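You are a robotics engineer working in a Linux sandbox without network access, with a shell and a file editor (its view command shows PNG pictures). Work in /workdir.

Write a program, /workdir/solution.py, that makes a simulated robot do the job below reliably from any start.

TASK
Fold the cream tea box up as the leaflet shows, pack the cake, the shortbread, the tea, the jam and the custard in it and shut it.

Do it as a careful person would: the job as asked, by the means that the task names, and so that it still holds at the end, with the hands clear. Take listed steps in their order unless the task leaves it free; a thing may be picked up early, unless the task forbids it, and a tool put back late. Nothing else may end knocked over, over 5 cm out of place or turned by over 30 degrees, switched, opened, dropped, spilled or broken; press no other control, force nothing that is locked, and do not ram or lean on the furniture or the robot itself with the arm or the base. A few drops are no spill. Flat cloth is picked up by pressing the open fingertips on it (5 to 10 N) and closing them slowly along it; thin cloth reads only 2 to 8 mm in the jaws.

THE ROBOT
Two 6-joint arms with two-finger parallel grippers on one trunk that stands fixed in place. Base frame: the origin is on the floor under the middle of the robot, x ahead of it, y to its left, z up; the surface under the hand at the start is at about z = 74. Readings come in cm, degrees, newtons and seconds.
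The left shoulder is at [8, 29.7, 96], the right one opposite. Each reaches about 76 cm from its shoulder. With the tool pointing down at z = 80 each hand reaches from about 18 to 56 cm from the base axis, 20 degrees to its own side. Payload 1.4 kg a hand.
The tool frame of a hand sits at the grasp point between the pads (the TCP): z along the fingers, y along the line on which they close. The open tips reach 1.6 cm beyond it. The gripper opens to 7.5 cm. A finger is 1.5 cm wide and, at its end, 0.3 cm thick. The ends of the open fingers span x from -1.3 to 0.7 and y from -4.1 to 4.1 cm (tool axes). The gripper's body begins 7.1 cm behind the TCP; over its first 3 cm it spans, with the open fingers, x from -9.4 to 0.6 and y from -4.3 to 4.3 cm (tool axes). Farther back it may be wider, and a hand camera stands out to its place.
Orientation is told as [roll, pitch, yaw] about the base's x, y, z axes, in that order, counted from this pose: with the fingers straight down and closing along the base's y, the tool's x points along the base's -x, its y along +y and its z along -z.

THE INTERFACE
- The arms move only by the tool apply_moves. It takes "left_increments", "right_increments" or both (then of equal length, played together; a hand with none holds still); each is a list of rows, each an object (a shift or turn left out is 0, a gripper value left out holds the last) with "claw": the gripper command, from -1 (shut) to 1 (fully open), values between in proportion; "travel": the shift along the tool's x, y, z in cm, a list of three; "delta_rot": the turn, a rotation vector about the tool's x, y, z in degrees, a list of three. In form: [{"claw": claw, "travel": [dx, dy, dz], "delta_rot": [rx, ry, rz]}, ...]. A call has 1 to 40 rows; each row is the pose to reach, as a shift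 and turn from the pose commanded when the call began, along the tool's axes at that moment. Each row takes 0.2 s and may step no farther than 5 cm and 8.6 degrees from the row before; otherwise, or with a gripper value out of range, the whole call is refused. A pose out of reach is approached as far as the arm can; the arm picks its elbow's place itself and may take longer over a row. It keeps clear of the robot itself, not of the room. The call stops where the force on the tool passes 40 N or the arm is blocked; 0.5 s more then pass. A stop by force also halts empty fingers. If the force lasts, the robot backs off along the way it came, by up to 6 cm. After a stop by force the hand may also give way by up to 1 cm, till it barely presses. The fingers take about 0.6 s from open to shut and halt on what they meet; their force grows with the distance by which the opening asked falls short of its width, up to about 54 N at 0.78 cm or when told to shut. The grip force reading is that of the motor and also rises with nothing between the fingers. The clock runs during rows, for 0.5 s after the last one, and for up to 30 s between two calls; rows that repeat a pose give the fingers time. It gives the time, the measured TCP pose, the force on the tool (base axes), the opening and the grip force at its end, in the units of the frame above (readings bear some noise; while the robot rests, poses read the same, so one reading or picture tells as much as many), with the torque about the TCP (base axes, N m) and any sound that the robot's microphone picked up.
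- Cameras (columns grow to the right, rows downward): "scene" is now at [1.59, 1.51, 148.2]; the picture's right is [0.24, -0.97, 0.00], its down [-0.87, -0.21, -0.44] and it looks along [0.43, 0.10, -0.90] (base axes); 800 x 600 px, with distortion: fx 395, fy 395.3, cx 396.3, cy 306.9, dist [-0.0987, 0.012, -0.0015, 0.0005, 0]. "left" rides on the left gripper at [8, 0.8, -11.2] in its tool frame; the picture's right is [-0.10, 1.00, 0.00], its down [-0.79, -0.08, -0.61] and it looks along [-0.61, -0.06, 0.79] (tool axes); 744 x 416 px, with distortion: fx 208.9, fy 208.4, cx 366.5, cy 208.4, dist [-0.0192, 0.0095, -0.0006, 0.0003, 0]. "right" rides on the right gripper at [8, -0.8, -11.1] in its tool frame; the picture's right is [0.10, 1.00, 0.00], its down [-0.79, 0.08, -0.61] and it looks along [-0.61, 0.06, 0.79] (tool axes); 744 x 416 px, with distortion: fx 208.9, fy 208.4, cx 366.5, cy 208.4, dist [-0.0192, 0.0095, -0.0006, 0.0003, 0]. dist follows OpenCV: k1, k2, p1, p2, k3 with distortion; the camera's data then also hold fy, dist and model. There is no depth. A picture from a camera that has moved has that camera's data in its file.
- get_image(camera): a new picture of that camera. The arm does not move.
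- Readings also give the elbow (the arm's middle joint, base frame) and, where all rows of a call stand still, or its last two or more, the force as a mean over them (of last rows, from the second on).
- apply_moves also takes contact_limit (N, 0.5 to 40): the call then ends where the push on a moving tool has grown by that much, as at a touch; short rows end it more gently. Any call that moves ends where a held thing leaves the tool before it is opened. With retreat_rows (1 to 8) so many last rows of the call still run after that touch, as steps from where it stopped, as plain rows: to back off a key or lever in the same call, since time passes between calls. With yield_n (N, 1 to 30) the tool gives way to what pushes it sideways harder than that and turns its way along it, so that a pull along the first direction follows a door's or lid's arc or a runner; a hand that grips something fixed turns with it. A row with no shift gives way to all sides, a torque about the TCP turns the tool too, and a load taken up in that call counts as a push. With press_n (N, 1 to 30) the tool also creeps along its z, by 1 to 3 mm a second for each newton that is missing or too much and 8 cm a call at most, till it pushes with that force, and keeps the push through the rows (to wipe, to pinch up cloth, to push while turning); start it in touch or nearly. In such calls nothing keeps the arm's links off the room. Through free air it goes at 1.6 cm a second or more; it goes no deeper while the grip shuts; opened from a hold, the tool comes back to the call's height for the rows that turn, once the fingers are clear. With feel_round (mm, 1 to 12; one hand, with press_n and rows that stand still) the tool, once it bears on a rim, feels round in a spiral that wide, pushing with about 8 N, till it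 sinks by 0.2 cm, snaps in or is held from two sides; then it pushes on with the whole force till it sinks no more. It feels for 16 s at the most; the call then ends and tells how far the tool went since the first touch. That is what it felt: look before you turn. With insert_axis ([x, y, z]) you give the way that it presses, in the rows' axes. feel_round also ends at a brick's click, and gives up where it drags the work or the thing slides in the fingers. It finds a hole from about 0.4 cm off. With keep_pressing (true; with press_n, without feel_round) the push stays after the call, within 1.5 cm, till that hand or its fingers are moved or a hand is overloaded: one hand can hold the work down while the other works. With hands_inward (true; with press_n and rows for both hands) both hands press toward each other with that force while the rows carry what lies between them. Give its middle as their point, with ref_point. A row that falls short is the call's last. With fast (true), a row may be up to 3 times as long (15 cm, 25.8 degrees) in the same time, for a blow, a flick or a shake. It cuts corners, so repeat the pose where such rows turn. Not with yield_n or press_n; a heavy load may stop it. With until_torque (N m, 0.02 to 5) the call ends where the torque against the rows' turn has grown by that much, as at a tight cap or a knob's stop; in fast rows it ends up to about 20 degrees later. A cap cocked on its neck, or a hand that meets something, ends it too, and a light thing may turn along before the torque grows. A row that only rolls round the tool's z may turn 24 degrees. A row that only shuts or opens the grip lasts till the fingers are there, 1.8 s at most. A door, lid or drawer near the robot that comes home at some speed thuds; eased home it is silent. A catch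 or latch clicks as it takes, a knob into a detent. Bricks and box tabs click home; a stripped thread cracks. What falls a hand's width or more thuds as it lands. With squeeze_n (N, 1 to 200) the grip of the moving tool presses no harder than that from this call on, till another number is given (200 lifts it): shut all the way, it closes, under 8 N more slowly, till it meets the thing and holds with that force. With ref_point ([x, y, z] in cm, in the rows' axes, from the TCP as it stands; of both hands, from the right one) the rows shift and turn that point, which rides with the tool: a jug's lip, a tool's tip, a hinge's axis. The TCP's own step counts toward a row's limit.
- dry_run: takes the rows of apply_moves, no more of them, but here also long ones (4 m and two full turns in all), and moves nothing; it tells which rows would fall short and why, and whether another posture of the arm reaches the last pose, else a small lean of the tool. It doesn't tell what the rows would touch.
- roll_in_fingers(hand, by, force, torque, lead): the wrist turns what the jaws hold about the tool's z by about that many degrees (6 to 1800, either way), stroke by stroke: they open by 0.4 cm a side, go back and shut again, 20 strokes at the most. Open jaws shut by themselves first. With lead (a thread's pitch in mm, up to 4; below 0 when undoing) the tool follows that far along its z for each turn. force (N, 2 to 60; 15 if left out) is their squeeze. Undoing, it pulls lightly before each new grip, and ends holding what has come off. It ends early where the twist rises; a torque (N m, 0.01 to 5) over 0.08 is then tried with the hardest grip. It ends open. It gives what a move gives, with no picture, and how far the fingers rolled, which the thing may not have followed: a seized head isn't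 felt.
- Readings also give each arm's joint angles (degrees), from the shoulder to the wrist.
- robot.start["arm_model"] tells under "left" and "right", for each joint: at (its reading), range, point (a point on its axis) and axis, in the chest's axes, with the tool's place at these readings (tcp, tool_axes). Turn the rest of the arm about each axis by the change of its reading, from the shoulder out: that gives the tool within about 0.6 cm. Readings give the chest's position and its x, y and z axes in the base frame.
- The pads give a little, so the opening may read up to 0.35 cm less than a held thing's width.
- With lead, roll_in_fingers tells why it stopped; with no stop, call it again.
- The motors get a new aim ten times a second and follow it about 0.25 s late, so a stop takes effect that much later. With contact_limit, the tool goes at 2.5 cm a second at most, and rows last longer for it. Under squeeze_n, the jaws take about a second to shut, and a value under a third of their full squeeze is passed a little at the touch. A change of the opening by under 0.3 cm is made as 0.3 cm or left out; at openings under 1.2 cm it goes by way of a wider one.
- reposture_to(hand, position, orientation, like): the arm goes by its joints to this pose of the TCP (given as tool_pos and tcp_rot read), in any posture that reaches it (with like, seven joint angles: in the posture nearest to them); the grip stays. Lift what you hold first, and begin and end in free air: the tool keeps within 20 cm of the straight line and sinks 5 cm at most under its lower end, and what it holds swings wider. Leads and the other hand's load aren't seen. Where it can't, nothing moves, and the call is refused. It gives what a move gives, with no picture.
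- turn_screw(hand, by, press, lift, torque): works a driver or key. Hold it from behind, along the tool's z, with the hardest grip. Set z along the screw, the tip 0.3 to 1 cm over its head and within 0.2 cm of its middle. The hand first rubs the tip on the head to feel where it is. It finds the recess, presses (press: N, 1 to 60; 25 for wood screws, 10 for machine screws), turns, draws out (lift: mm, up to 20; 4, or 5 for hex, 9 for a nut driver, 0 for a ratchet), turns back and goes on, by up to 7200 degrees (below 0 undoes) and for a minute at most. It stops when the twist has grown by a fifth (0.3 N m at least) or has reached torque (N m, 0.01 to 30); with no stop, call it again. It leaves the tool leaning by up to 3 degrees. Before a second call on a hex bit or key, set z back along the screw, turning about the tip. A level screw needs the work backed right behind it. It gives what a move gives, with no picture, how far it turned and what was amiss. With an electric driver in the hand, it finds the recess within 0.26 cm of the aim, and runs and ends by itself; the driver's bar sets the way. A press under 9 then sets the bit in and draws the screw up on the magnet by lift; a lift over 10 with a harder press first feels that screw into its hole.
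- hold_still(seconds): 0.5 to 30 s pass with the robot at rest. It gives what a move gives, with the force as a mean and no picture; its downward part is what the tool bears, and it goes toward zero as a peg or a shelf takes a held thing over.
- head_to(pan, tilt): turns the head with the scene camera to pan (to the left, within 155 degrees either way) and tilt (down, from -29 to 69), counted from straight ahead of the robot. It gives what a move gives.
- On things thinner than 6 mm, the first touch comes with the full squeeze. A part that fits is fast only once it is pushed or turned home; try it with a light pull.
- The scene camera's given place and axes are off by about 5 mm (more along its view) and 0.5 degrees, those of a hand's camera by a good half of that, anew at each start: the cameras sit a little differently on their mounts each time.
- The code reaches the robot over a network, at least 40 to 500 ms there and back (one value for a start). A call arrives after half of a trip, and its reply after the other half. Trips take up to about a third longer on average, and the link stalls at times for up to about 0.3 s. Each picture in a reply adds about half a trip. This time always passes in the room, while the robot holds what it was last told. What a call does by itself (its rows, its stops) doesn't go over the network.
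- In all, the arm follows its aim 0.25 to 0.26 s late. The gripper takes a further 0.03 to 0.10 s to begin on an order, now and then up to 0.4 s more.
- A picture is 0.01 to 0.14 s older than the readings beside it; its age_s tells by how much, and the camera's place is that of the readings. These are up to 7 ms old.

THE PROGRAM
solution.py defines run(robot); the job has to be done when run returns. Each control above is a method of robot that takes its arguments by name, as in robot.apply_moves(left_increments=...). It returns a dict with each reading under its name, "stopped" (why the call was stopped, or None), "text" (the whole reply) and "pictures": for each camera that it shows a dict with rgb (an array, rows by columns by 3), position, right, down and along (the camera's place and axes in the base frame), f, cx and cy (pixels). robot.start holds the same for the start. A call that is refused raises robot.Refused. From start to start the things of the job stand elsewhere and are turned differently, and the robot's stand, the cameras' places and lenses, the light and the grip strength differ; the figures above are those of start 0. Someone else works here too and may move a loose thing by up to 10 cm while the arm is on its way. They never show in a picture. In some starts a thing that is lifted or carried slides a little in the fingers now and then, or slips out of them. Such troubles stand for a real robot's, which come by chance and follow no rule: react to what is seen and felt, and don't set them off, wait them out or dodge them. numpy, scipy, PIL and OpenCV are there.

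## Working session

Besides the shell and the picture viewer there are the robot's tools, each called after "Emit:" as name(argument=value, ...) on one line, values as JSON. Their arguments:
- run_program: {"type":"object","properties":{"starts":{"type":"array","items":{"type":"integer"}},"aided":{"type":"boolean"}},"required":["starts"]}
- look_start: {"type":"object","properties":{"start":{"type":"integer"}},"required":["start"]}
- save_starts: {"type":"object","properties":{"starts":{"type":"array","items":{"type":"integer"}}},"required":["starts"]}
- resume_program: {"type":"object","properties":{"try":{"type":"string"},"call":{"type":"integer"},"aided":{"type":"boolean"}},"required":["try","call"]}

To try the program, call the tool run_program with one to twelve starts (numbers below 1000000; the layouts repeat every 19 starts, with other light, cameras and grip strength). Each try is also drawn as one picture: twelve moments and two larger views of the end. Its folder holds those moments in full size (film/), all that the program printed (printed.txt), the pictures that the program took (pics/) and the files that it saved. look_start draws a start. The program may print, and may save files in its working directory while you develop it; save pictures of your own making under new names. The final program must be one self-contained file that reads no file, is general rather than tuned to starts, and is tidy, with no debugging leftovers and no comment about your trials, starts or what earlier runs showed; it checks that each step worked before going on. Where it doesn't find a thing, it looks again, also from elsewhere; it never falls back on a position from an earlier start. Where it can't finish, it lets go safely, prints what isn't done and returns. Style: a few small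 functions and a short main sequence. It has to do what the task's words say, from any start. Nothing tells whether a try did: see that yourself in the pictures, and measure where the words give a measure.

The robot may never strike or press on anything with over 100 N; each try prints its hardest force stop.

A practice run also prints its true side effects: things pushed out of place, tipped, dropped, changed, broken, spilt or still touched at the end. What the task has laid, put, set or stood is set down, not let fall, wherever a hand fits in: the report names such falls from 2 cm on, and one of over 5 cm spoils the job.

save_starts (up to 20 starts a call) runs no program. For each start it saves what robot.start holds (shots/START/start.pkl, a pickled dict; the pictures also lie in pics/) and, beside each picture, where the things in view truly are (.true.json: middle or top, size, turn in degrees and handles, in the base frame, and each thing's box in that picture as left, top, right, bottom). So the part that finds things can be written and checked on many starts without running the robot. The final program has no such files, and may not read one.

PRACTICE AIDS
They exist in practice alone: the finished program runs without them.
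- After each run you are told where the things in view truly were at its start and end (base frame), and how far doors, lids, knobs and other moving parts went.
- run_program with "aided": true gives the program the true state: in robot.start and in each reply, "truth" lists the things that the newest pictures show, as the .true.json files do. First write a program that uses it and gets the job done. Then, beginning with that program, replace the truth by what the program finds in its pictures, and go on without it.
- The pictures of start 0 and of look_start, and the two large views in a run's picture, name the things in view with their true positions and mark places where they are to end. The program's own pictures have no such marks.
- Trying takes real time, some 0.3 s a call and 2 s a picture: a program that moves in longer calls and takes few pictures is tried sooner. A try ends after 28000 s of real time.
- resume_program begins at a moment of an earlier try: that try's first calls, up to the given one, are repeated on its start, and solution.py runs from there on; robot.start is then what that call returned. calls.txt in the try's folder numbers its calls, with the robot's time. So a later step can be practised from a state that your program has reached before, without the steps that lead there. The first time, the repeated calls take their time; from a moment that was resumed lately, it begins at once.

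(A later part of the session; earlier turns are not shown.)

```bash
cd /workdir && ls && wc -l src/*.py ex/*.py && cat src/a_geo.py
```

```text
an1.py
an2.py
an3.py
an4.py
build.py
col.py
dv.py
ex
fake.py
flat.py
geo0.py
kin.py
lib0.py
lib1.py
lib2.py
lib3.py
m.py
ov.py
pics
pr.sh
runs
sheet.py
shots
solution.py
src
start0
t1.py
t2.py
t3.py
t4.py
t5.py
t6.py
t7.py
t8.py
tips0.py
v
  203 src/a_geo.py
  318 src/b_see.py
  157 src/c_move.py
   44 src/d_prep.py
   12 src/dbg.py
   76 src/dev.py
   82 src/e_fold.py
    9 ex/e1.py
   57 ex/e2.py
   20 ex/e3.py
   19 ex/e4.py
   30 ex/e5.py
 1027 total
"""Folds the cream tea box, packs it and shuts it.

Lengths are in cm. The box's own frame has its origin on the table under the middle of the
floor panel, with X toward the box's left side, Y toward its front wall and Z up.
"""
import itertools
from typing import NamedTuple

import cv2
import numpy as np
from scipy.spatial.transform import Rotation

TABLE = 74.0
CARD = 0.3
X_AXIS, Y_AXIS, Z_AXIS = np.eye(3)


class GiveUp(Exception):
    """A step can't be done."""


# ---------------------------------------------------------------- geometry

def unit(v):
    v = np.asarray(v, float)
    return v / np.linalg.norm(v, axis=-1, keepdims=True)


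def turn(rotvec):
    """The rotation matrix of a rotation vector in radians."""
    angle = np.sqrt(rotvec[0] ** 2 + rotvec[1] ** 2 + rotvec[2] ** 2)
    if angle < 1e-9:
        return np.eye(3)
    x, y, z = np.asarray(rotvec) / angle
    k = np.array([[0, -z, y], [z, 0, -x], [-y, x, 0]])
    return np.eye(3) + np.sin(angle) * k + (1 - np.cos(angle)) * k @ k


def spin(axis, degrees):
    return turn(np.asarray(axis, float) * np.radians(degrees))


def rotvec_of(matrix):
    return Rotation.from_matrix(matrix).as_rotvec()


def frame(z, x):
    """Tool axes with the fingers along z and the camera's side as near to x as can be."""
    z = unit(z)
    x = unit(x - z * np.dot(x, z))
    return np.c_[x, np.cross(z, x), z]


def tool_axes(roll_pitch_yaw):
    return Rotation.from_euler('xyz', roll_pitch_yaw, degrees=True).as_matrix() @ np.diag([-1., 1, -1])


class Chain:
    """One arm's kinematics."""
    JOINTS = [0, 1, 3, 4, 5, 6]

    def __init__(self, start, side):
        model, chest = start['arm_model'][side], np.round(start['chest position'], 1)
        self.home = np.radians(model['at'])[self.JOINTS]
        self.low, self.high = np.radians(model['range'])[self.JOINTS].T
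        self.points = np.array(model['point'])[self.JOINTS] + chest
        self.axes = unit(np.array(model['axis'])[self.JOINTS])
        self.tcp = np.array(model['tcp']) + chest
        self.tool = Rotation.from_matrix(np.array(model['tool_axes']).T).as_matrix()

    def forward(self, q):
        """The TCP, the tool's axes, and a point on and the axis of each joint."""
        rot, shift, points, axes = np.eye(3), np.zeros(3), [], []
        for point, axis, angle in zip(self.points, self.axes, q - self.home):
            points.append(rot @ point + shift)
            axes.append(rot @ axis)
            rot = rot @ turn(axis * angle)
            shift = points[-1] - rot @ point
        return rot @ self.tcp + shift, rot @ self.tool, np.array(points), np.array(axes)

    def guess(self, pos, rot):
        """Joint angles from which to seek a pose."""
        out = pos - rot @ [4.4, 0, 18] - self.points[0]
        q = np.r_[np.arctan2(out[1], out[0]) * self.axes[0, 2], np.radians([30, 70, 80, 90, 0])]
        _, tool, _, axes = self.forward(q)
        q[5] = np.arctan2(np.cross(tool[:, 0], rot[:, 0]) @ axes[5], tool[:, 0] @ rot[:, 0])
        return q

    def inverse(self, pos, rot, q, error):
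        """The joint angles near q for a pose of the TCP, and by how much they miss it."""
        for _ in range(40):
            tcp, tool, points, axes = self.forward(q)
            miss = np.r_[pos - tcp, 20 * rotvec_of(rot @ tool.T)]
            if np.abs(miss).max() < 0.005:
                break
            jac = np.c_[np.cross(axes, tcp - points), 20 * axes].T
            step = np.linalg.solve(jac.T @ jac + 0.05 * np.eye(6), jac.T @ miss)
            q = np.clip(q + step * min(1, 0.4 / np.abs(step).max()), self.low + error, self.high + error)
        return q, np.abs(miss).max()


def block(xs, ys, zs):
    return np.array([(x, y, z) for x in xs for y in ys for z in zs], float)


def hand_shape(opening):
    """The corners of the hand's convex parts, in tool axes."""
    parts = []
    for sign in (1, -1):
        blade = np.vstack([block((-0.6, 0.6), (0, 0.3), [1.6]), block((-3.4, 0.6), (0, 1.4), [-1.6]),
                           block((-5.6, 0.6), (0, 2.6), [-3.8]), block((-5.6, 0.6), (0, 3.0), [-5.5])])
        root = np.vstack([block((-9.4, 0.6), (0, 3.6), (-7.1, -5.4)), block([-5.6], (0, 2.6), [-3.8])])
        parts += [(part + [0, opening / 2, 0]) * [1, sign, 1] for part in (blade, root)]
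    return parts + [block((-9.4, 0.6), (-4.3, 4.3), (-10.1, -7.1)), block((-7.6, -1.4), (-3, 3), (-20, -10.1)),
                    block((-1.4, 10), (-2.2, 2.2), (-14.2, -10.6))]


# ---------------------------------------------------------------- the blank

def both_halves(half):
    return half + [(-x, y) for x, y in half[::-1]]


def blank_panels():
    """For each panel: its parent, a point on its crease, the way out from there, its outline."""
    panels = {
        'floor': (None, (0, 0), (0, 0), both_halves([(9.65, -8.15), (9.65, 8.15)])),
        'front': ('floor', (0, 8.15), (0, 1), both_halves([(9.65, 8.15), (9.7, 13.46)])),
        'top': ('front', (0, 13.46), (0, 1), both_halves([(9.4, 13.46), (9.4, 14.13)])),
        'inner': ('top', (0, 14.13), (0, 1), both_halves(
            [(9.35, 14.13), (9.1, 19.1), (6.9, 19.1), (6.8, 19.4), (3.6, 19.4), (3.5, 19.1)])),
        'back': ('floor', (0, -8.15), (0, -1), both_halves([(9.6, -8.15), (9.6, -13.46)])),
        'lid': ('back', (0, -13.46), (0, -1), both_halves([(9.2, -13.46), (9.2, -28.76)])),
        'flap': ('lid', (0, -28.76), (0, -1), both_halves([(8.75, -28.76), (7.55, -33.25)]))}
    side = [(9.65, -7.82), (14.97, -7.82), (14.97, 7.82), (9.65, 7.82)]
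    ear = [(9.95, 7.82), (14.8, 7.82), (14.8, 11.9), (13.75, 13.65), (9.95, 13.65)]
    wing = [(9.2, -14.1), (10.2, -14.4), (11.2, -15.2), (12.4, -16.7), (13.7, -19.1), (13.7, -26.4), (9.2, -28.1)]
    for s, name in ((1, 'left'), (-1, 'right')):
        panels[name + ' side'] = ('floor', (s * 9.65, 0), (s, 0), np.array(side) * [s, 1])
        panels[name + ' front ear'] = (name + ' side', (0, 7.82), (0, 1), np.array(ear) * [s, 1])
        panels[name + ' back ear'] = (name + ' side', (0, -7.82), (0, -1), np.array(ear) * [s, -1])
        panels[name + ' wing'] = ('lid', (s * 9.2, 0), (s, 0), np.array(wing) * [s, 1])
    return panels


class Blank:
    """The card as hinged panels, with the edges and lines that a camera can see on it."""
    PANELS = blank_panels()
    NAMES = list(PANELS)
    SCALE, CORNER = 20, np.array([-18, -36])

    def __init__(self):
        self.labels = np.full((58 * self.SCALE, 36 * self.SCALE), -1, np.int16)
        self.moved_by = np.eye(len(self.NAMES), dtype=bool)
        edges = []
        lines = [(0, (s * 3.7, 7.45), (s * 7.0, 7.45)) for s in (1, -1)]
        for i, (parent, point, out, outline) in enumerate(self.PANELS.values()):
            outline = np.array(outline, float)
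            cv2.fillPoly(self.labels, [np.int32((outline - self.CORNER) * self.SCALE)], i)
            edges += [(i, a, b) for a, b in zip(outline, np.roll(outline, -1, 0))]
            if parent:
                self.moved_by[i] |= self.moved_by[self.NAMES.index(parent)]
                if self.NAMES[i] not in ('top', 'inner'):
                    lines.append((i, *outline[np.abs((outline - point) @ out) < 0.01]))
        samples = [(i, is_line, *point, *unit(np.subtract(b, a)))
                   for is_line, group in enumerate((edges, lines)) for i, a, b in group
                   for point in self.along(np.array(a), np.array(b))]
        samples = np.array(samples)
        self.panel, self.is_line = samples[:, 0].astype(int), samples[:, 1] > 0
        self.point, self.tangent = (np.c_[samples[:, k:k + 2], np.zeros(len(samples))] for k in (2, 4))

    @staticmethod
    def along(a, b):
        count = int(np.linalg.norm(b - a) / 0.7)
        return [a + (b - a) * (k + 0.5) / count for k in range(count)]

    def place(self, pose, angles):
        """Each panel's rotation and shift from the flat drawing, and its crease's point and axis."""
        rots, shifts = [turn(Z_AXIS * pose[2])], [np.array([pose[0], pose[1], TABLE + CARD / 2])]
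        pivots, axes = [shifts[0]], [Z_AXIS]
        for (parent, point, out, _), angle in zip(list(self.PANELS.values())[1:], angles):
            k, point, axis = self.NAMES.index(parent), np.array([*point, 0]), np.array([out[1], -out[0], 0])
            pivots.append(rots[k] @ point + shifts[k])
            axes.append(rots[k] @ axis)
            rots.append(rots[k] @ turn(axis * angle))
            shifts.append(pivots[-1] - rots[-1] @ point)
        return np.array(rots), np.array(shifts), np.array(pivots), np.array(axes)

    def label_at(self, flat):
        cells = np.clip((flat - self.CORNER) * self.SCALE, 0, np.array(self.labels.shape[::-1]) - 1).astype(int)
        return self.labels[cells[..., 1], cells[..., 0]]

    def cast(self, rots, shifts, eye, rays):
        """The first panel on each ray (-1 for none), and how far away it is."""
        starts = np.einsum('pji,pj->pi', rots, eye - shifts)[:, None]
        rays = rays @ rots
        far = -starts[..., 2] / np.where(np.abs(rays[..., 2]) < 1e-6, 1e-6, rays[..., 2])
        labels = self.label_at(starts[..., :2] + rays[..., :2] * far[..., None])
        far[(labels != np.arange(len(rots))[:, None]) | (far < 0)] = np.inf
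        return np.where(np.isfinite(far.min(0)), far.argmin(0), -1), far.min(0)


BLANK = Blank()
```

```bash
cd /workdir && cat src/b_see.py
```

```text
# ---------------------------------------------------------------- cameras

class Camera:
    """A picture with its camera's lens and place."""

    def __init__(self, picture):
        self.rgb = picture['rgb']
        self.smooth = cv2.GaussianBlur(self.rgb.astype(np.float32), (0, 0), 0.6) + 4
        self.lens = np.array([[picture['f'], 0, picture['cx']], [0, picture['fy'], picture['cy']], [0, 0, 1]])
        self.dist = np.array(picture['dist'], float)
        self.eye = np.array(picture['position'], float)
        self.rot = Rotation.from_matrix(np.c_[picture['right'], picture['down'], picture['along']]).as_matrix()

    def project(self, points):
        """Pixels of points; those far outside the view get -1000."""
        local = (points - self.eye) @ self.rot
        x, y = (local[..., k] / np.maximum(local[..., 2], 0.01) for k in (0, 1))
        (k1, k2, p1, p2, _), r2 = self.dist, x * x + y * y
        gain = 1 + k1 * r2 + k2 * r2 * r2
        uv = np.stack([x * gain + 2 * p1 * x * y + p2 * (r2 + 2 * x * x),
                       y * gain + 2 * p2 * x * y + p1 * (r2 + 2 * y * y)], -1)
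        uv = uv * np.diag(self.lens)[:2] + self.lens[:2, 2]
        return np.where((r2 < 1.5 * (self.lens[0, 2] ** 2 + self.lens[1, 2] ** 2) / self.lens[0, 0] ** 2)[..., None],
                        uv, -1000)

    def rays(self, uv):
        flat = cv2.undistortPoints(np.asarray(uv, float).reshape(-1, 1, 2), self.lens, self.dist)[:, 0]
        return unit(np.c_[flat, np.ones(len(flat))]) @ self.rot.T

    def sample(self, image, uv, outside=0):
        uv = uv.astype(np.float32)
        return cv2.remap(image, uv[..., 0], uv[..., 1], cv2.INTER_LINEAR, borderValue=(outside,) * 3)

    def outline(self, corners):
        """The convex hull in the picture of the part of a convex body that is in view."""
        middle = corners.mean(0)
        points = np.vstack([corners + (other - corners) * k for other in (middle, corners[::-1]) for k in (0, .25, .5)])
        uv = self.project(points)
        uv = uv[uv[:, 0] > -999]
        return cv2.convexHull(np.int32(uv)) if len(uv) > 2 else None


def window_mean(values, low, high):
    """Along axis 1, for each index, the mean of the values from low to high after it."""
    sums = np.cumsum(values, 1)
    index = np.arange(values.shape[1])
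    last = values.shape[1] - 1
    return (sums[:, np.clip(index + high, 0, last)] - sums[:, np.clip(index + low - 1, 0, last)]) / (high - low + 1)


class Edges:
    """The box's edges as one camera should see them, and where they are found in its picture."""
    OUTLINE, FOLD, LINE = range(3)

    def __init__(self, camera, free, placed):
        self.camera, self.free = camera, free
        rots, shifts = placed[:2]
        rot = rots[BLANK.panel]
        points = np.einsum('nij,nj->ni', rot, BLANK.point) + shifts[BLANK.panel]
        tangent, normal = np.einsum('nij,nj->ni', rot, BLANK.tangent), rot[:, :, 2]
        sight, distance = unit(points - camera.eye), np.linalg.norm(points - camera.eye, axis=1)
        across = unit(np.cross(sight, tangent))
        aside = across * (3 * distance / camera.lens[0, 0] + 0.1)[:, None]
        (left, left_far), (right, right_far), (_, far) = (
            BLANK.cast(rots, shifts, camera.eye, unit(points + k * aside - camera.eye)) for k in (-1, 1, 0))
        flip = (right == BLANK.panel) & (left != BLANK.panel) | (left < 0)
        across[flip] *= -1
        inside, outside = np.where(flip, right, left), np.where(flip, left, right)
        bend = np.abs((rots[inside, :, 2] * rots[outside, :, 2]).sum(1))
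        facing = -(sight * normal).sum(1)
        self.kind = np.where(BLANK.is_line, self.LINE, np.where(outside < 0, self.OUTLINE, self.FOLD))
        good = np.choose(self.kind, [inside >= 0, bend < 0.85, (outside >= 0) & (bend > 0.97) & (facing > 0.3)])
        good &= (far > distance - 0.5) & (np.minimum(left_far, right_far) > distance - 2.5)
        face = np.choose(self.kind, [np.sign((across * normal).sum(1)), np.sign(facing), np.sign(facing)])
        points = points + normal * face[:, None] * CARD / 2
        uv = camera.project(points)
        along = camera.project(points + 0.01 * tangent) - uv
        good &= (camera.sample(free, uv[None])[0] > 0.99) & (np.linalg.norm(along, axis=1) > 0.01)
        self.kind, self.panel, self.points, self.uv = self.kind[good], BLANK.panel[good], points[good], uv[good]
        self.along = along[good] * 100
        self.normal = unit(self.along[:, ::-1] * [1, -1])
        slopes = np.stack([((camera.project(self.points + 0.01 * axis) - self.uv) * self.normal).sum(1) * 100
                           for axis in np.eye(3)], 1)
        sign = np.sign((slopes * across[good]).sum(1))[:, None]
        self.normal, self.slopes = self.normal * sign, slopes * sign
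        self.scale = np.linalg.norm(np.cross(self.slopes, normal[good]), axis=1)

    def scores(self, reach):
        """Offsets across each edge in pixels, and how well the picture shows that edge there."""
        offsets = np.arange(-reach - 7, reach + 7.1, 0.5)
        uv = self.uv[:, None] + offsets[None, :, None] * self.normal[:, None]
        colour = sum(self.camera.sample(self.camera.smooth, uv + k * self.along[:, None], 1)
                     for k in (-0.2, 0, 0.2)) / 3
        free = self.camera.sample(self.free, uv)
        light, tint = colour[..., 2], np.log(colour[..., 0] / colour[..., 2])
        before, after = window_mean(light, -4, -1), window_mean(light, 1, 4)
        step = (before - after) / np.maximum(window_mean(light, -8, 8), 5)
        wood = window_mean(tint, 2, 6) - window_mean(tint, -6, -2)
        outline = step * np.clip(wood / 0.2, 0.15, 1) / 0.25
        valleys = []
        for half in (2, 4):
            core = np.maximum(window_mean(light, -half // 2, half // 2), 5)
            sides = np.stack([window_mean(light, -3 * half, -2 * half), window_mean(light, 2 * half, 3 * half)])
            valleys.append((0.7 * sides.min(0) + 0.3 * sides.max(0)) / core - 1)
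        line = np.where(self.scale[:, None] > 9, valleys[1], valleys[0]) / 0.03
        score = np.choose(self.kind[:, None], [outline, np.abs(step) / 0.08, line])
        score[window_mean(free, -6, 6) < 0.99] = 0
        return offsets[14:-14], score[:, 14:-14]

    def search(self, reach):
        """For each edge its offset in pixels, found within its own reach, and the trust in that."""
        offsets, score = self.scores(int(reach.max()) + 1)
        peak = (score >= np.roll(score, 1, 1)) & (score >= np.roll(score, -1, 1))
        peak &= np.abs(offsets) <= reach[:, None]
        merit = peak * np.minimum(score, 3 + 0.05 * score) * np.exp(-(offsets / reach[:, None]) ** 2)
        rows, best = np.arange(len(score)), np.clip(merit.argmax(1), 1, len(offsets) - 2)
        low, mid, high = (score[rows, best + k] for k in (-1, 0, 1))
        found = offsets[best] + 0.25 * np.clip((high - low) / np.maximum(2 * mid - low - high, 1e-6), -1, 1)
        trust = np.clip(mid - 0.6, 0, 1) * peak[rows, best] * np.choose(self.kind, [1, 0.25, 0.4])
        return found, trust * ((self.kind == self.OUTLINE) | (reach < 12))


# ---------------------------------------------------------------- what is known of the scene

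class Belief:
    """A Kalman filter over the box's place, its creases, the cameras' mounts and the joints' errors."""
    POSE, ANGLES, HEAD = slice(0, 3), slice(3, 17), slice(17, 23)
    MOUNT = {'left': slice(23, 29), 'right': slice(29, 35)}
    OFFSET = {'left': slice(35, 41), 'right': slice(41, 47)}
    PLAY = {'left': slice(47, 53), 'right': slice(53, 59)}
    PLAY_SPREAD = np.radians([0.15, 0.15, 0.2, 0.4, 0.4, 0.4])

    def __init__(self, start):
        self.chains = {side: Chain(start, side) for side in ('left', 'right')}
        self.x = np.zeros(59)
        spread = np.r_[20, 20, 1, [0.003] * 14, 0.5, 0.5, 0.8, [0.009] * 3, [0.3, 0.3, 0.5, .005, .005, .005] * 2,
                       np.radians([1.2, 1.2, 1.5, 2.5, 2.5, 2] * 2), self.PLAY_SPREAD, self.PLAY_SPREAD]
        self.cov = np.diag(spread ** 2)
        self.readings, self.joints = start, {}
        self.note(start)

    def note(self, reply):
        """Takes in new readings. What was known of a joint's play fades as that joint turns."""
        self.readings = reply
        for side in self.chains:
            q = np.radians(reply[side + '_joint angles'])[Chain.JOINTS]
            keep = np.exp(-np.linalg.norm(q - self.joints.get(side, q)) / 0.6)
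            part, self.joints[side] = self.PLAY[side], q
            self.x[part] *= keep
            self.cov[part] *= keep
            self.cov[:, part] *= keep
            self.cov[part, part] += np.diag(self.PLAY_SPREAD ** 2 * (1 - keep ** 2))

    def loosen(self, index, spread):
        index = np.arange(len(self.x))[index]
        self.cov[index, index] += np.square(spread)

    def joint_error(self, side):
        return self.x[self.OFFSET[side]] + self.x[self.PLAY[side]]

    def arm(self, side):
        return self.chains[side].forward(self.joints[side] + self.joint_error(side))

    def placed(self):
        return BLANK.place(self.x[self.POSE], self.x[self.ANGLES])

    def box(self):
        """The box frame's origin and axes."""
        return np.array([self.x[0], self.x[1], TABLE]), turn(Z_AXIS * self.x[2])

    def angle(self, name):
        return np.degrees(self.x[2 + BLANK.NAMES.index(name)])

    def expect(self, name, degrees, spread):
        k = 2 + BLANK.NAMES.index(name)
        self.x[k], self.cov[k], self.cov[:, k] = np.radians(degrees), 0, 0
        self.cov[k, k] = np.radians(spread) ** 2

    def view(self, name, picture):
        """The camera of a picture, put where it is believed to be, with a mask of what the arms leave free."""
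        camera = Camera(picture)
        camera.name, camera.told = name, (camera.eye, camera.rot)
        if name != 'scene':
            tcp, tool = np.array(self.readings[name + '_tool_pos']), tool_axes(self.readings[name + '_tcp_rot'])
            camera.told = tool.T @ (camera.eye - tcp), tool.T @ camera.rot
        self.seat(camera)
        covered = np.zeros(camera.rgb.shape[:2], np.uint8)
        for side in self.chains:
            tcp, tool, joints, _ = self.arm(side)
            parts = [part @ tool.T + tcp for part in hand_shape(self.readings[side + '_opening'])]
            if side == name:
                parts.pop()
            else:
                ball = 4.6 * unit(block(*[(-1, 1)] * 3))
                ball = np.vstack([ball, 4.6 * np.eye(3), -4.6 * np.eye(3)]) * 1.2
                parts += [np.vstack([joints[a] + ball, joints[b] + ball]) for a, b in ((1, 2), (2, 3), (3, 4), (4, 5))]
            for hull in map(camera.outline, parts):
                if hull is not None:
                    cv2.fillConvexPoly(covered, hull, 1)
        camera.free = 1 - cv2.dilate(covered, np.ones((5, 5), np.uint8)).astype(np.float32)
        return camera

    def seat(self, camera):
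        eye, rot = camera.told
        mount = self.x[self.HEAD if camera.name == 'scene' else self.MOUNT[camera.name]]
        camera.eye, camera.rot = eye + rot @ mount[:3], rot @ turn(mount[3:])
        if camera.name != 'scene':
            tcp, tool = self.arm(camera.name)[:2]
            camera.eye, camera.rot = tcp + tool @ camera.eye, tool @ camera.rot

    def camera_jacobian(self, camera, points, slopes):
        """How fixed points' places in the picture (along the slopes) change with the state."""
        jac = np.zeros((len(points), len(self.x)))
        mount = self.HEAD if camera.name == 'scene' else self.MOUNT[camera.name]
        jac[:, mount] = -np.c_[slopes @ camera.rot, np.cross(points - camera.eye, slopes) @ camera.rot]
        if camera.name != 'scene':
            _, _, joints, axes = self.arm(camera.name)
            about = -(np.cross(points[:, None] - joints, slopes[:, None]) * axes).sum(2)
            jac[:, self.OFFSET[camera.name]] = jac[:, self.PLAY[camera.name]] = about
        return jac

    def edge_jacobian(self, edges, placed):
        jac = self.camera_jacobian(edges.camera, edges.points, edges.slopes)
        about = (np.cross(edges.points[:, None] - placed[2], edges.slopes[:, None]) * placed[3]).sum(2)
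        jac[:, :2], jac[:, 2:17] = edges.slopes[:, :2], about * BLANK.moved_by[edges.panel]
        return jac

    def fit(self, cameras):
        """Fits the state to pictures. Returns the share of the box's outline that was found."""
        prior, information, cov = self.x.copy(), np.linalg.inv(self.cov), self.cov
        for shrink in (1, 0.8, 0.5, 0.3, 0.15, 0.07, 0):
            placed, rows = self.placed(), []
            for camera in cameras:
                self.seat(camera)
                edges = Edges(camera, camera.free, placed)
                if len(edges.kind):
                    jac = self.edge_jacobian(edges, placed)
                    reach = 3 + shrink * np.minimum(2.5 * np.sqrt(((jac @ self.cov) * jac).sum(1)), 40)
                    rows.append((jac, reach, *edges.search(reach), edges.kind))
            if not rows:
                return 0
            jac, reach, found, trust, kind = (np.concatenate(part) for part in zip(*rows))
            step = np.zeros(len(prior))
            for width in (2, 1, 0.5, 0.3, 0.2, 0.2):
                weight = trust / (1 + ((found - jac @ step) / (width * reach + 0.3)) ** 2) ** 2 / 1.2 ** 2
                cov = np.linalg.inv(information + jac.T @ (jac * weight[:, None]))
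                step = cov @ (jac.T @ (weight * found) - information @ (self.x - prior))
            self.x += step
        self.cov = (cov + cov.T) / 2
        for camera in cameras:
            self.seat(camera)
        hit = (trust > 0.3) & (np.abs(found - jac @ step) < 1.5)
        return hit[kind == Edges.OUTLINE].mean() if (kind == Edges.OUTLINE).any() else 0

    def fit_fingertips(self, camera):
        """Fits a hand camera's mount to where it sees its own open fingertips against the card."""
        tcp, tool = self.arm(camera.name)[:2]
        for sign in (1, -1):
            self.seat(camera)
            point = tcp + tool @ (FINGERTIP_MARK * [1, sign, 1])
            uv = camera.project(point)
            seen = fingertip_pixel(camera, uv)
            if seen is None:
                continue
            slopes = np.stack([camera.project(point + 0.01 * axis) - uv for axis in np.eye(3)], 1) * 100
            jac = self.camera_jacobian(camera, np.array([point, point]), slopes)
            jac[:, self.OFFSET[camera.name]] = jac[:, self.PLAY[camera.name]] = 0
            gain = self.cov @ jac.T @ np.linalg.inv(jac @ self.cov @ jac.T + 0.6 ** 2 * np.eye(2))
            self.x += gain @ (seen - uv)
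            self.cov = self.cov - gain @ jac @ self.cov


FINGERTIP_MARK = np.array([0.45, 3.93, 1.35])


def fingertip_pixel(camera, near):
    """The middle of the last 20 square pixels of a dark fingertip, if it stands against an even, light ground."""
    u, v = np.round(near).astype(int)
    patch = camera.smooth[v - 18:v + 19, u - 20:u + 21, 1]
    dark, ground = np.percentile(patch, 3), np.median(patch[:20])
    if np.percentile(patch[:6], 5) < max(2 * dark, 0.8 * ground):
        return None
    cover = np.clip(((ground - patch) / (ground - dark) - 0.3) / 0.4, 0, 1)
    blobs = cv2.connectedComponents((cover > 0).astype(np.uint8))[1]
    cover *= blobs == blobs[-1, patch[-1].argmin()]
    area = cover.sum(1)
    cover *= np.clip((20 - np.cumsum(area) + area) / np.maximum(area, 1e-6), 0, 1)[:, None]
    rows, columns = np.mgrid[v - 18:v + 19, u - 20:u + 21]
    return np.array([(cover * columns).sum(), (cover * rows).sum()]) / cover.sum()


def table_map(camera, image, cell, height=TABLE + CARD):
    """A picture redrawn from above: rows run along the base's x from 0, columns along its y from -70."""
    x, y = np.mgrid[0:90:cell, -70:70:cell]
    return camera.sample(image, camera.project(np.stack([x, y, np.full(x.shape, height)], -1)))


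def find_blank(camera):
    """The flat blank's place and turn, and how well it matches (up to 1)."""
    cell = 0.5
    colour, free = table_map(camera, camera.smooth, cell) + 1, table_map(camera, camera.free, cell)
    tint, light = np.log(colour[..., 0] / colour[..., 2]), np.log(colour[..., 2])
    brown = np.percentile(tint[free > 0.5], 88)
    dark = np.median(light[(tint > brown - 0.15) & (free > 0.5)])
    wood, card = tint > brown - 0.3, (tint < brown - 0.4) & (light > dark + 0.6)
    evidence = np.pad((card * 1.0 - wood) * free, 72).astype(np.float32)
    offsets, best = np.stack(np.mgrid[-72:73, -72:73], -1) * cell, (0, None)
    for degrees in range(-180, 180, 3):
        shape = (BLANK.label_at(offsets @ spin(Z_AXIS, degrees)[:2, :2]) >= 0).astype(np.uint8)
        rim, core = (op(shape, np.ones((7, 7), np.uint8)) for op in (cv2.dilate, cv2.erode))
        pattern = (2.0 * shape - rim - 0.8 * core).astype(np.float32)
        match = cv2.matchTemplate(evidence, pattern, cv2.TM_CCORR) / np.abs(pattern).sum()
        row, column = np.unravel_index(match.argmax(), match.shape)
        if match.max() > best[0]:
            best = match.max(), np.array([row * cell, column * cell - 70, np.radians(degrees)])
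    return best[::-1]
```

```bash
cd /workdir && cat src/c_move.py src/d_prep.py
```

```text
# ---------------------------------------------------------------- motion

OPEN, TIP = 7.5, np.array([0, 0, 1.6])


class Way(NamedTuple):
    """A waypoint: the tool's point `on` is to be at `point`, and to push with `force` there."""
    point: np.ndarray
    axes: np.ndarray
    opening: float = 0
    on: np.ndarray = TIP
    force: np.ndarray = np.zeros(3)

    def tcp(self):
        return self.point - self.axes @ self.on

    def shifted(self, shift):
        return self._replace(point=self.point + shift)

    def pressing(self, newtons):
        return self._replace(force=-newtons * Z_AXIS)


class Hand:
    """Turns waypoints into rows, allowing for the joints' errors, friction and softness."""
    STIFFNESS = np.array([8000, 8000, 8000, 1800, 1600, 1600])
    FRICTION = np.radians([0.25, 0.9, 0.8, 0.7, 0.8, 0.7])

    def __init__(self, belief, side):
        self.belief, self.side, self.chain = belief, side, belief.chains[side]
        self.opening, self.bias = OPEN, np.zeros(6)
        self.restart()

    def restart(self):
        """Goes on from the measured pose, which the robot now takes as the commanded one."""
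        self.sent = self.reading('tool_pos'), tool_axes(self.reading('tcp_rot'))
        self.aim = self.command = self.belief.joints[self.side]
        self.drag, self.torque = np.zeros(6), np.zeros(6)

    def reading(self, name):
        return np.array(self.belief.readings[f'{self.side}_{name}'])

    def where(self, on=TIP):
        tcp, tool = self.belief.arm(self.side)[:2]
        return tcp + tool @ on

    def outward(self, point):
        return unit((point - self.chain.points[0]) * [1, 1, 0])

    def aimed(self):
        """The waypoint at which the hand is meant to be now."""
        tcp, tool = self.chain.forward(self.aim + self.belief.joint_error(self.side))[:2]
        return Way(tcp + tool @ TIP, tool, self.opening)

    def solve(self, way, near=None):
        """The joint readings for a waypoint, or None where it is out of reach."""
        error = self.belief.joint_error(self.side)
        seed = self.chain.guess(way.tcp(), way.axes) if near is None else near + error
        q, miss = self.chain.inverse(way.tcp(), way.axes, seed, error)
        return q - error if miss < 0.3 else None

    def step(self, q, torque, opening, pace):
        """Rows that take the arm to the joint readings q, loaded with a torque."""
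        self.drag = np.clip(self.drag + (q - self.aim) / 0.003, -1, 1)
        command = q + self.bias + self.drag * self.FRICTION + torque / self.STIFFNESS
        command = np.clip(command, self.chain.low, self.chain.high)
        for count in itertools.count(1):
            shares = np.linspace(0, 1, count + 1)
            poses = [self.chain.forward(self.command + k * (command - self.command))[:2] for k in shares]
            if all(np.linalg.norm(b[0] - a[0]) < pace and np.trace(a[1].T @ b[1]) > 1 + 2 * np.cos(0.14)
                   for a, b in zip(poses, poses[1:])):
                break
        rows = [(*pose, self.opening + k * (opening - self.opening)) for pose, k in zip(poses[1:], shares[1:])]
        self.aim, self.command, self.torque, self.opening = q, command, torque, opening
        return rows

    def rows(self, ways, pace=2.5):
        """Rows along straight lines through waypoints, each of about `pace` cm at the most."""
        rows = []
        for way in ways:
            now, torque = self.aimed(), self.torque
            start, swing = now.tcp() + now.axes @ way.on, rotvec_of(now.axes.T @ way.axes)
            count = int(max(np.linalg.norm(way.point - start) / pace, np.linalg.norm(swing) / 0.1,
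                            abs(way.opening - now.opening) / 1.5)) + 1
            for k in np.arange(1, count + 1) / count:
                between = way._replace(point=start + k * (way.point - start), axes=now.axes @ turn(swing * k))
                q = self.solve(between, self.aim)
                if q is None:
                    raise GiveUp(f'the {self.side} hand cannot reach {way.point.round()}')
                joints, axes = self.chain.forward(q + self.belief.joint_error(self.side))[2:]
                load = (np.cross(between.point - joints, way.force) * axes).sum(1)
                rows += self.step(q, torque + k * (load - torque), now.opening + k * (way.opening - now.opening), 4.5)
        return rows

    def raised(self, way, height):
        """A waypoint lifted to a height over the table, and drawn in as far as the reach demands."""
        high = way.pressing(0).shifted(Z_AXIS * max(0, TABLE + height - way.point[2]))
        for pull in range(20):
            if self.solve(high.shifted(-pull * self.outward(way.point))) is not None:
                return high.shifted(-pull * self.outward(way.point))
        raise GiveUp(f'the {self.side} hand cannot reach {way.point.round()}')

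    def travel(self, way, height):
        """Rows that rise to a height, swing across and come down to a waypoint."""
        rows = self.rows([self.raised(self.aimed(), height)], 3.5)
        return rows + self.step(self.solve(self.raised(way, height)), np.zeros(6), way.opening, 4.5) + self.rows([way])

    def increments(self, rows):
        pos, rot = self.sent
        return [{'claw': float(np.clip(2 * opening / OPEN - 1, -1, 1)), 'travel': (rot.T @ (p - pos)).tolist(),
                 'delta_rot': np.degrees(rotvec_of(rot.T @ r)).tolist()} for p, r, opening in rows]


class Rig:
    """The robot with both hands and all that is known of the scene."""

    def __init__(self, robot):
        self.robot, self.belief = robot, Belief(robot.start)
        self.left, self.right = Hand(self.belief, 'left'), Hand(self.belief, 'right')

    def play(self, plans, **options):
        """Plays each hand's rows together. False if the robot stopped early."""
        length = max(map(len, plans.values()))
        plans = {hand: rows + rows[-1:] * (length - len(rows)) for hand, rows in plans.items()}
        for first in range(0, length, 40):
            part = {hand: rows[first:first + 40] for hand, rows in plans.items()}
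            reply = self.robot.apply_moves(**{hand.side + '_increments': hand.increments(rows)
                                              for hand, rows in part.items()}, **options)
            self.belief.note(reply)
            for hand, rows in part.items():
                hand.sent = rows[-1][:2]
            if reply['stopped'] or 'out of reach' in reply['text']:
                for hand in plans:
                    hand.restart()
                return False
        return True

    def move(self, hand, ways, pace=2.5, rest=0, **options):
        rows = hand.rows(ways, pace)
        return self.play({hand: rows + rows[-1:] * rest}, **options)

    def go(self, hand, way, height=9):
        return self.play({hand: hand.travel(way, height)})

    def settle(self, hand):
        """Takes out what the hand, in free air, is off its aim."""
        hand.bias = np.clip(hand.bias + 0.8 * (hand.aim - self.belief.joints[hand.side]), -0.03, 0.03)

    def picture(self, name):
        return self.belief.view(name, self.robot.get_image(camera=name)['pictures'][name])

    def spot(self, x, y, z=0):
        """A point given in the box's frame."""
        origin, axes = self.belief.box()
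        return origin + axes @ [x, y, z]


# ---------------------------------------------------------------- getting ready

DOWN = -Z_AXIS
PARK = {'left': Way(np.array([25, 45, 98]), frame(DOWN, -X_AXIS), OPEN),
        'right': Way(np.array([22, -48, 98]), frame(DOWN, -X_AXIS), OPEN)}


def park(rig, *hands):
    rig.play({hand: hand.travel(PARK[hand.side], 18) for hand in hands})


def leaning(hand, point, camera=None, opening=0):
    """A waypoint with the fingers as nearly upright as the arm's reach allows, and the camera toward a given side."""
    out = hand.outward(point)
    for lean in np.radians(np.arange(0, 52, 3)):
        way = Way(point, frame(out * np.sin(lean) + DOWN * np.cos(lean), -out if camera is None else camera), opening)
        if hand.solve(way.shifted(2.5 * out)) is not None:
            return way
    raise GiveUp(f'the {hand.side} hand cannot reach {point.round()}')


def find_box(rig):
    """Parks the arms and finds the blank with the head camera."""
    for hand in (rig.left, rig.right):
        rig.belief.note(rig.robot.reposture_to(hand=hand.side, position=(hand.reading('tool_pos') + Z_AXIS).tolist(),
                                               orientation=hand.reading('tcp_rot').tolist()))
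        hand.restart()
    park(rig, rig.left, rig.right)
    camera = rig.picture('scene')
    pose, match = find_blank(camera)
    rig.belief.x[Belief.POSE] = pose
    rig.belief.cov[Belief.POSE, Belief.POSE] = np.diag([1.2, 1.2, 0.04]) ** 2
    print('scene', match, rig.belief.fit([camera]))


def calibrate(rig, hand, views):
    """Learns an arm's errors from its camera's pictures of the flat blank."""
    for x, y, z, heading in views:
        point = rig.spot(x, y, z)
        rig.go(hand, leaning(hand, point, spin(Z_AXIS, heading) @ -hand.outward(point), OPEN), z)
        camera = rig.picture(hand.side)
        print('view', rig.belief.fit([camera]), np.degrees(rig.belief.joint_error(hand.side)), rig.belief.x[:3])
```

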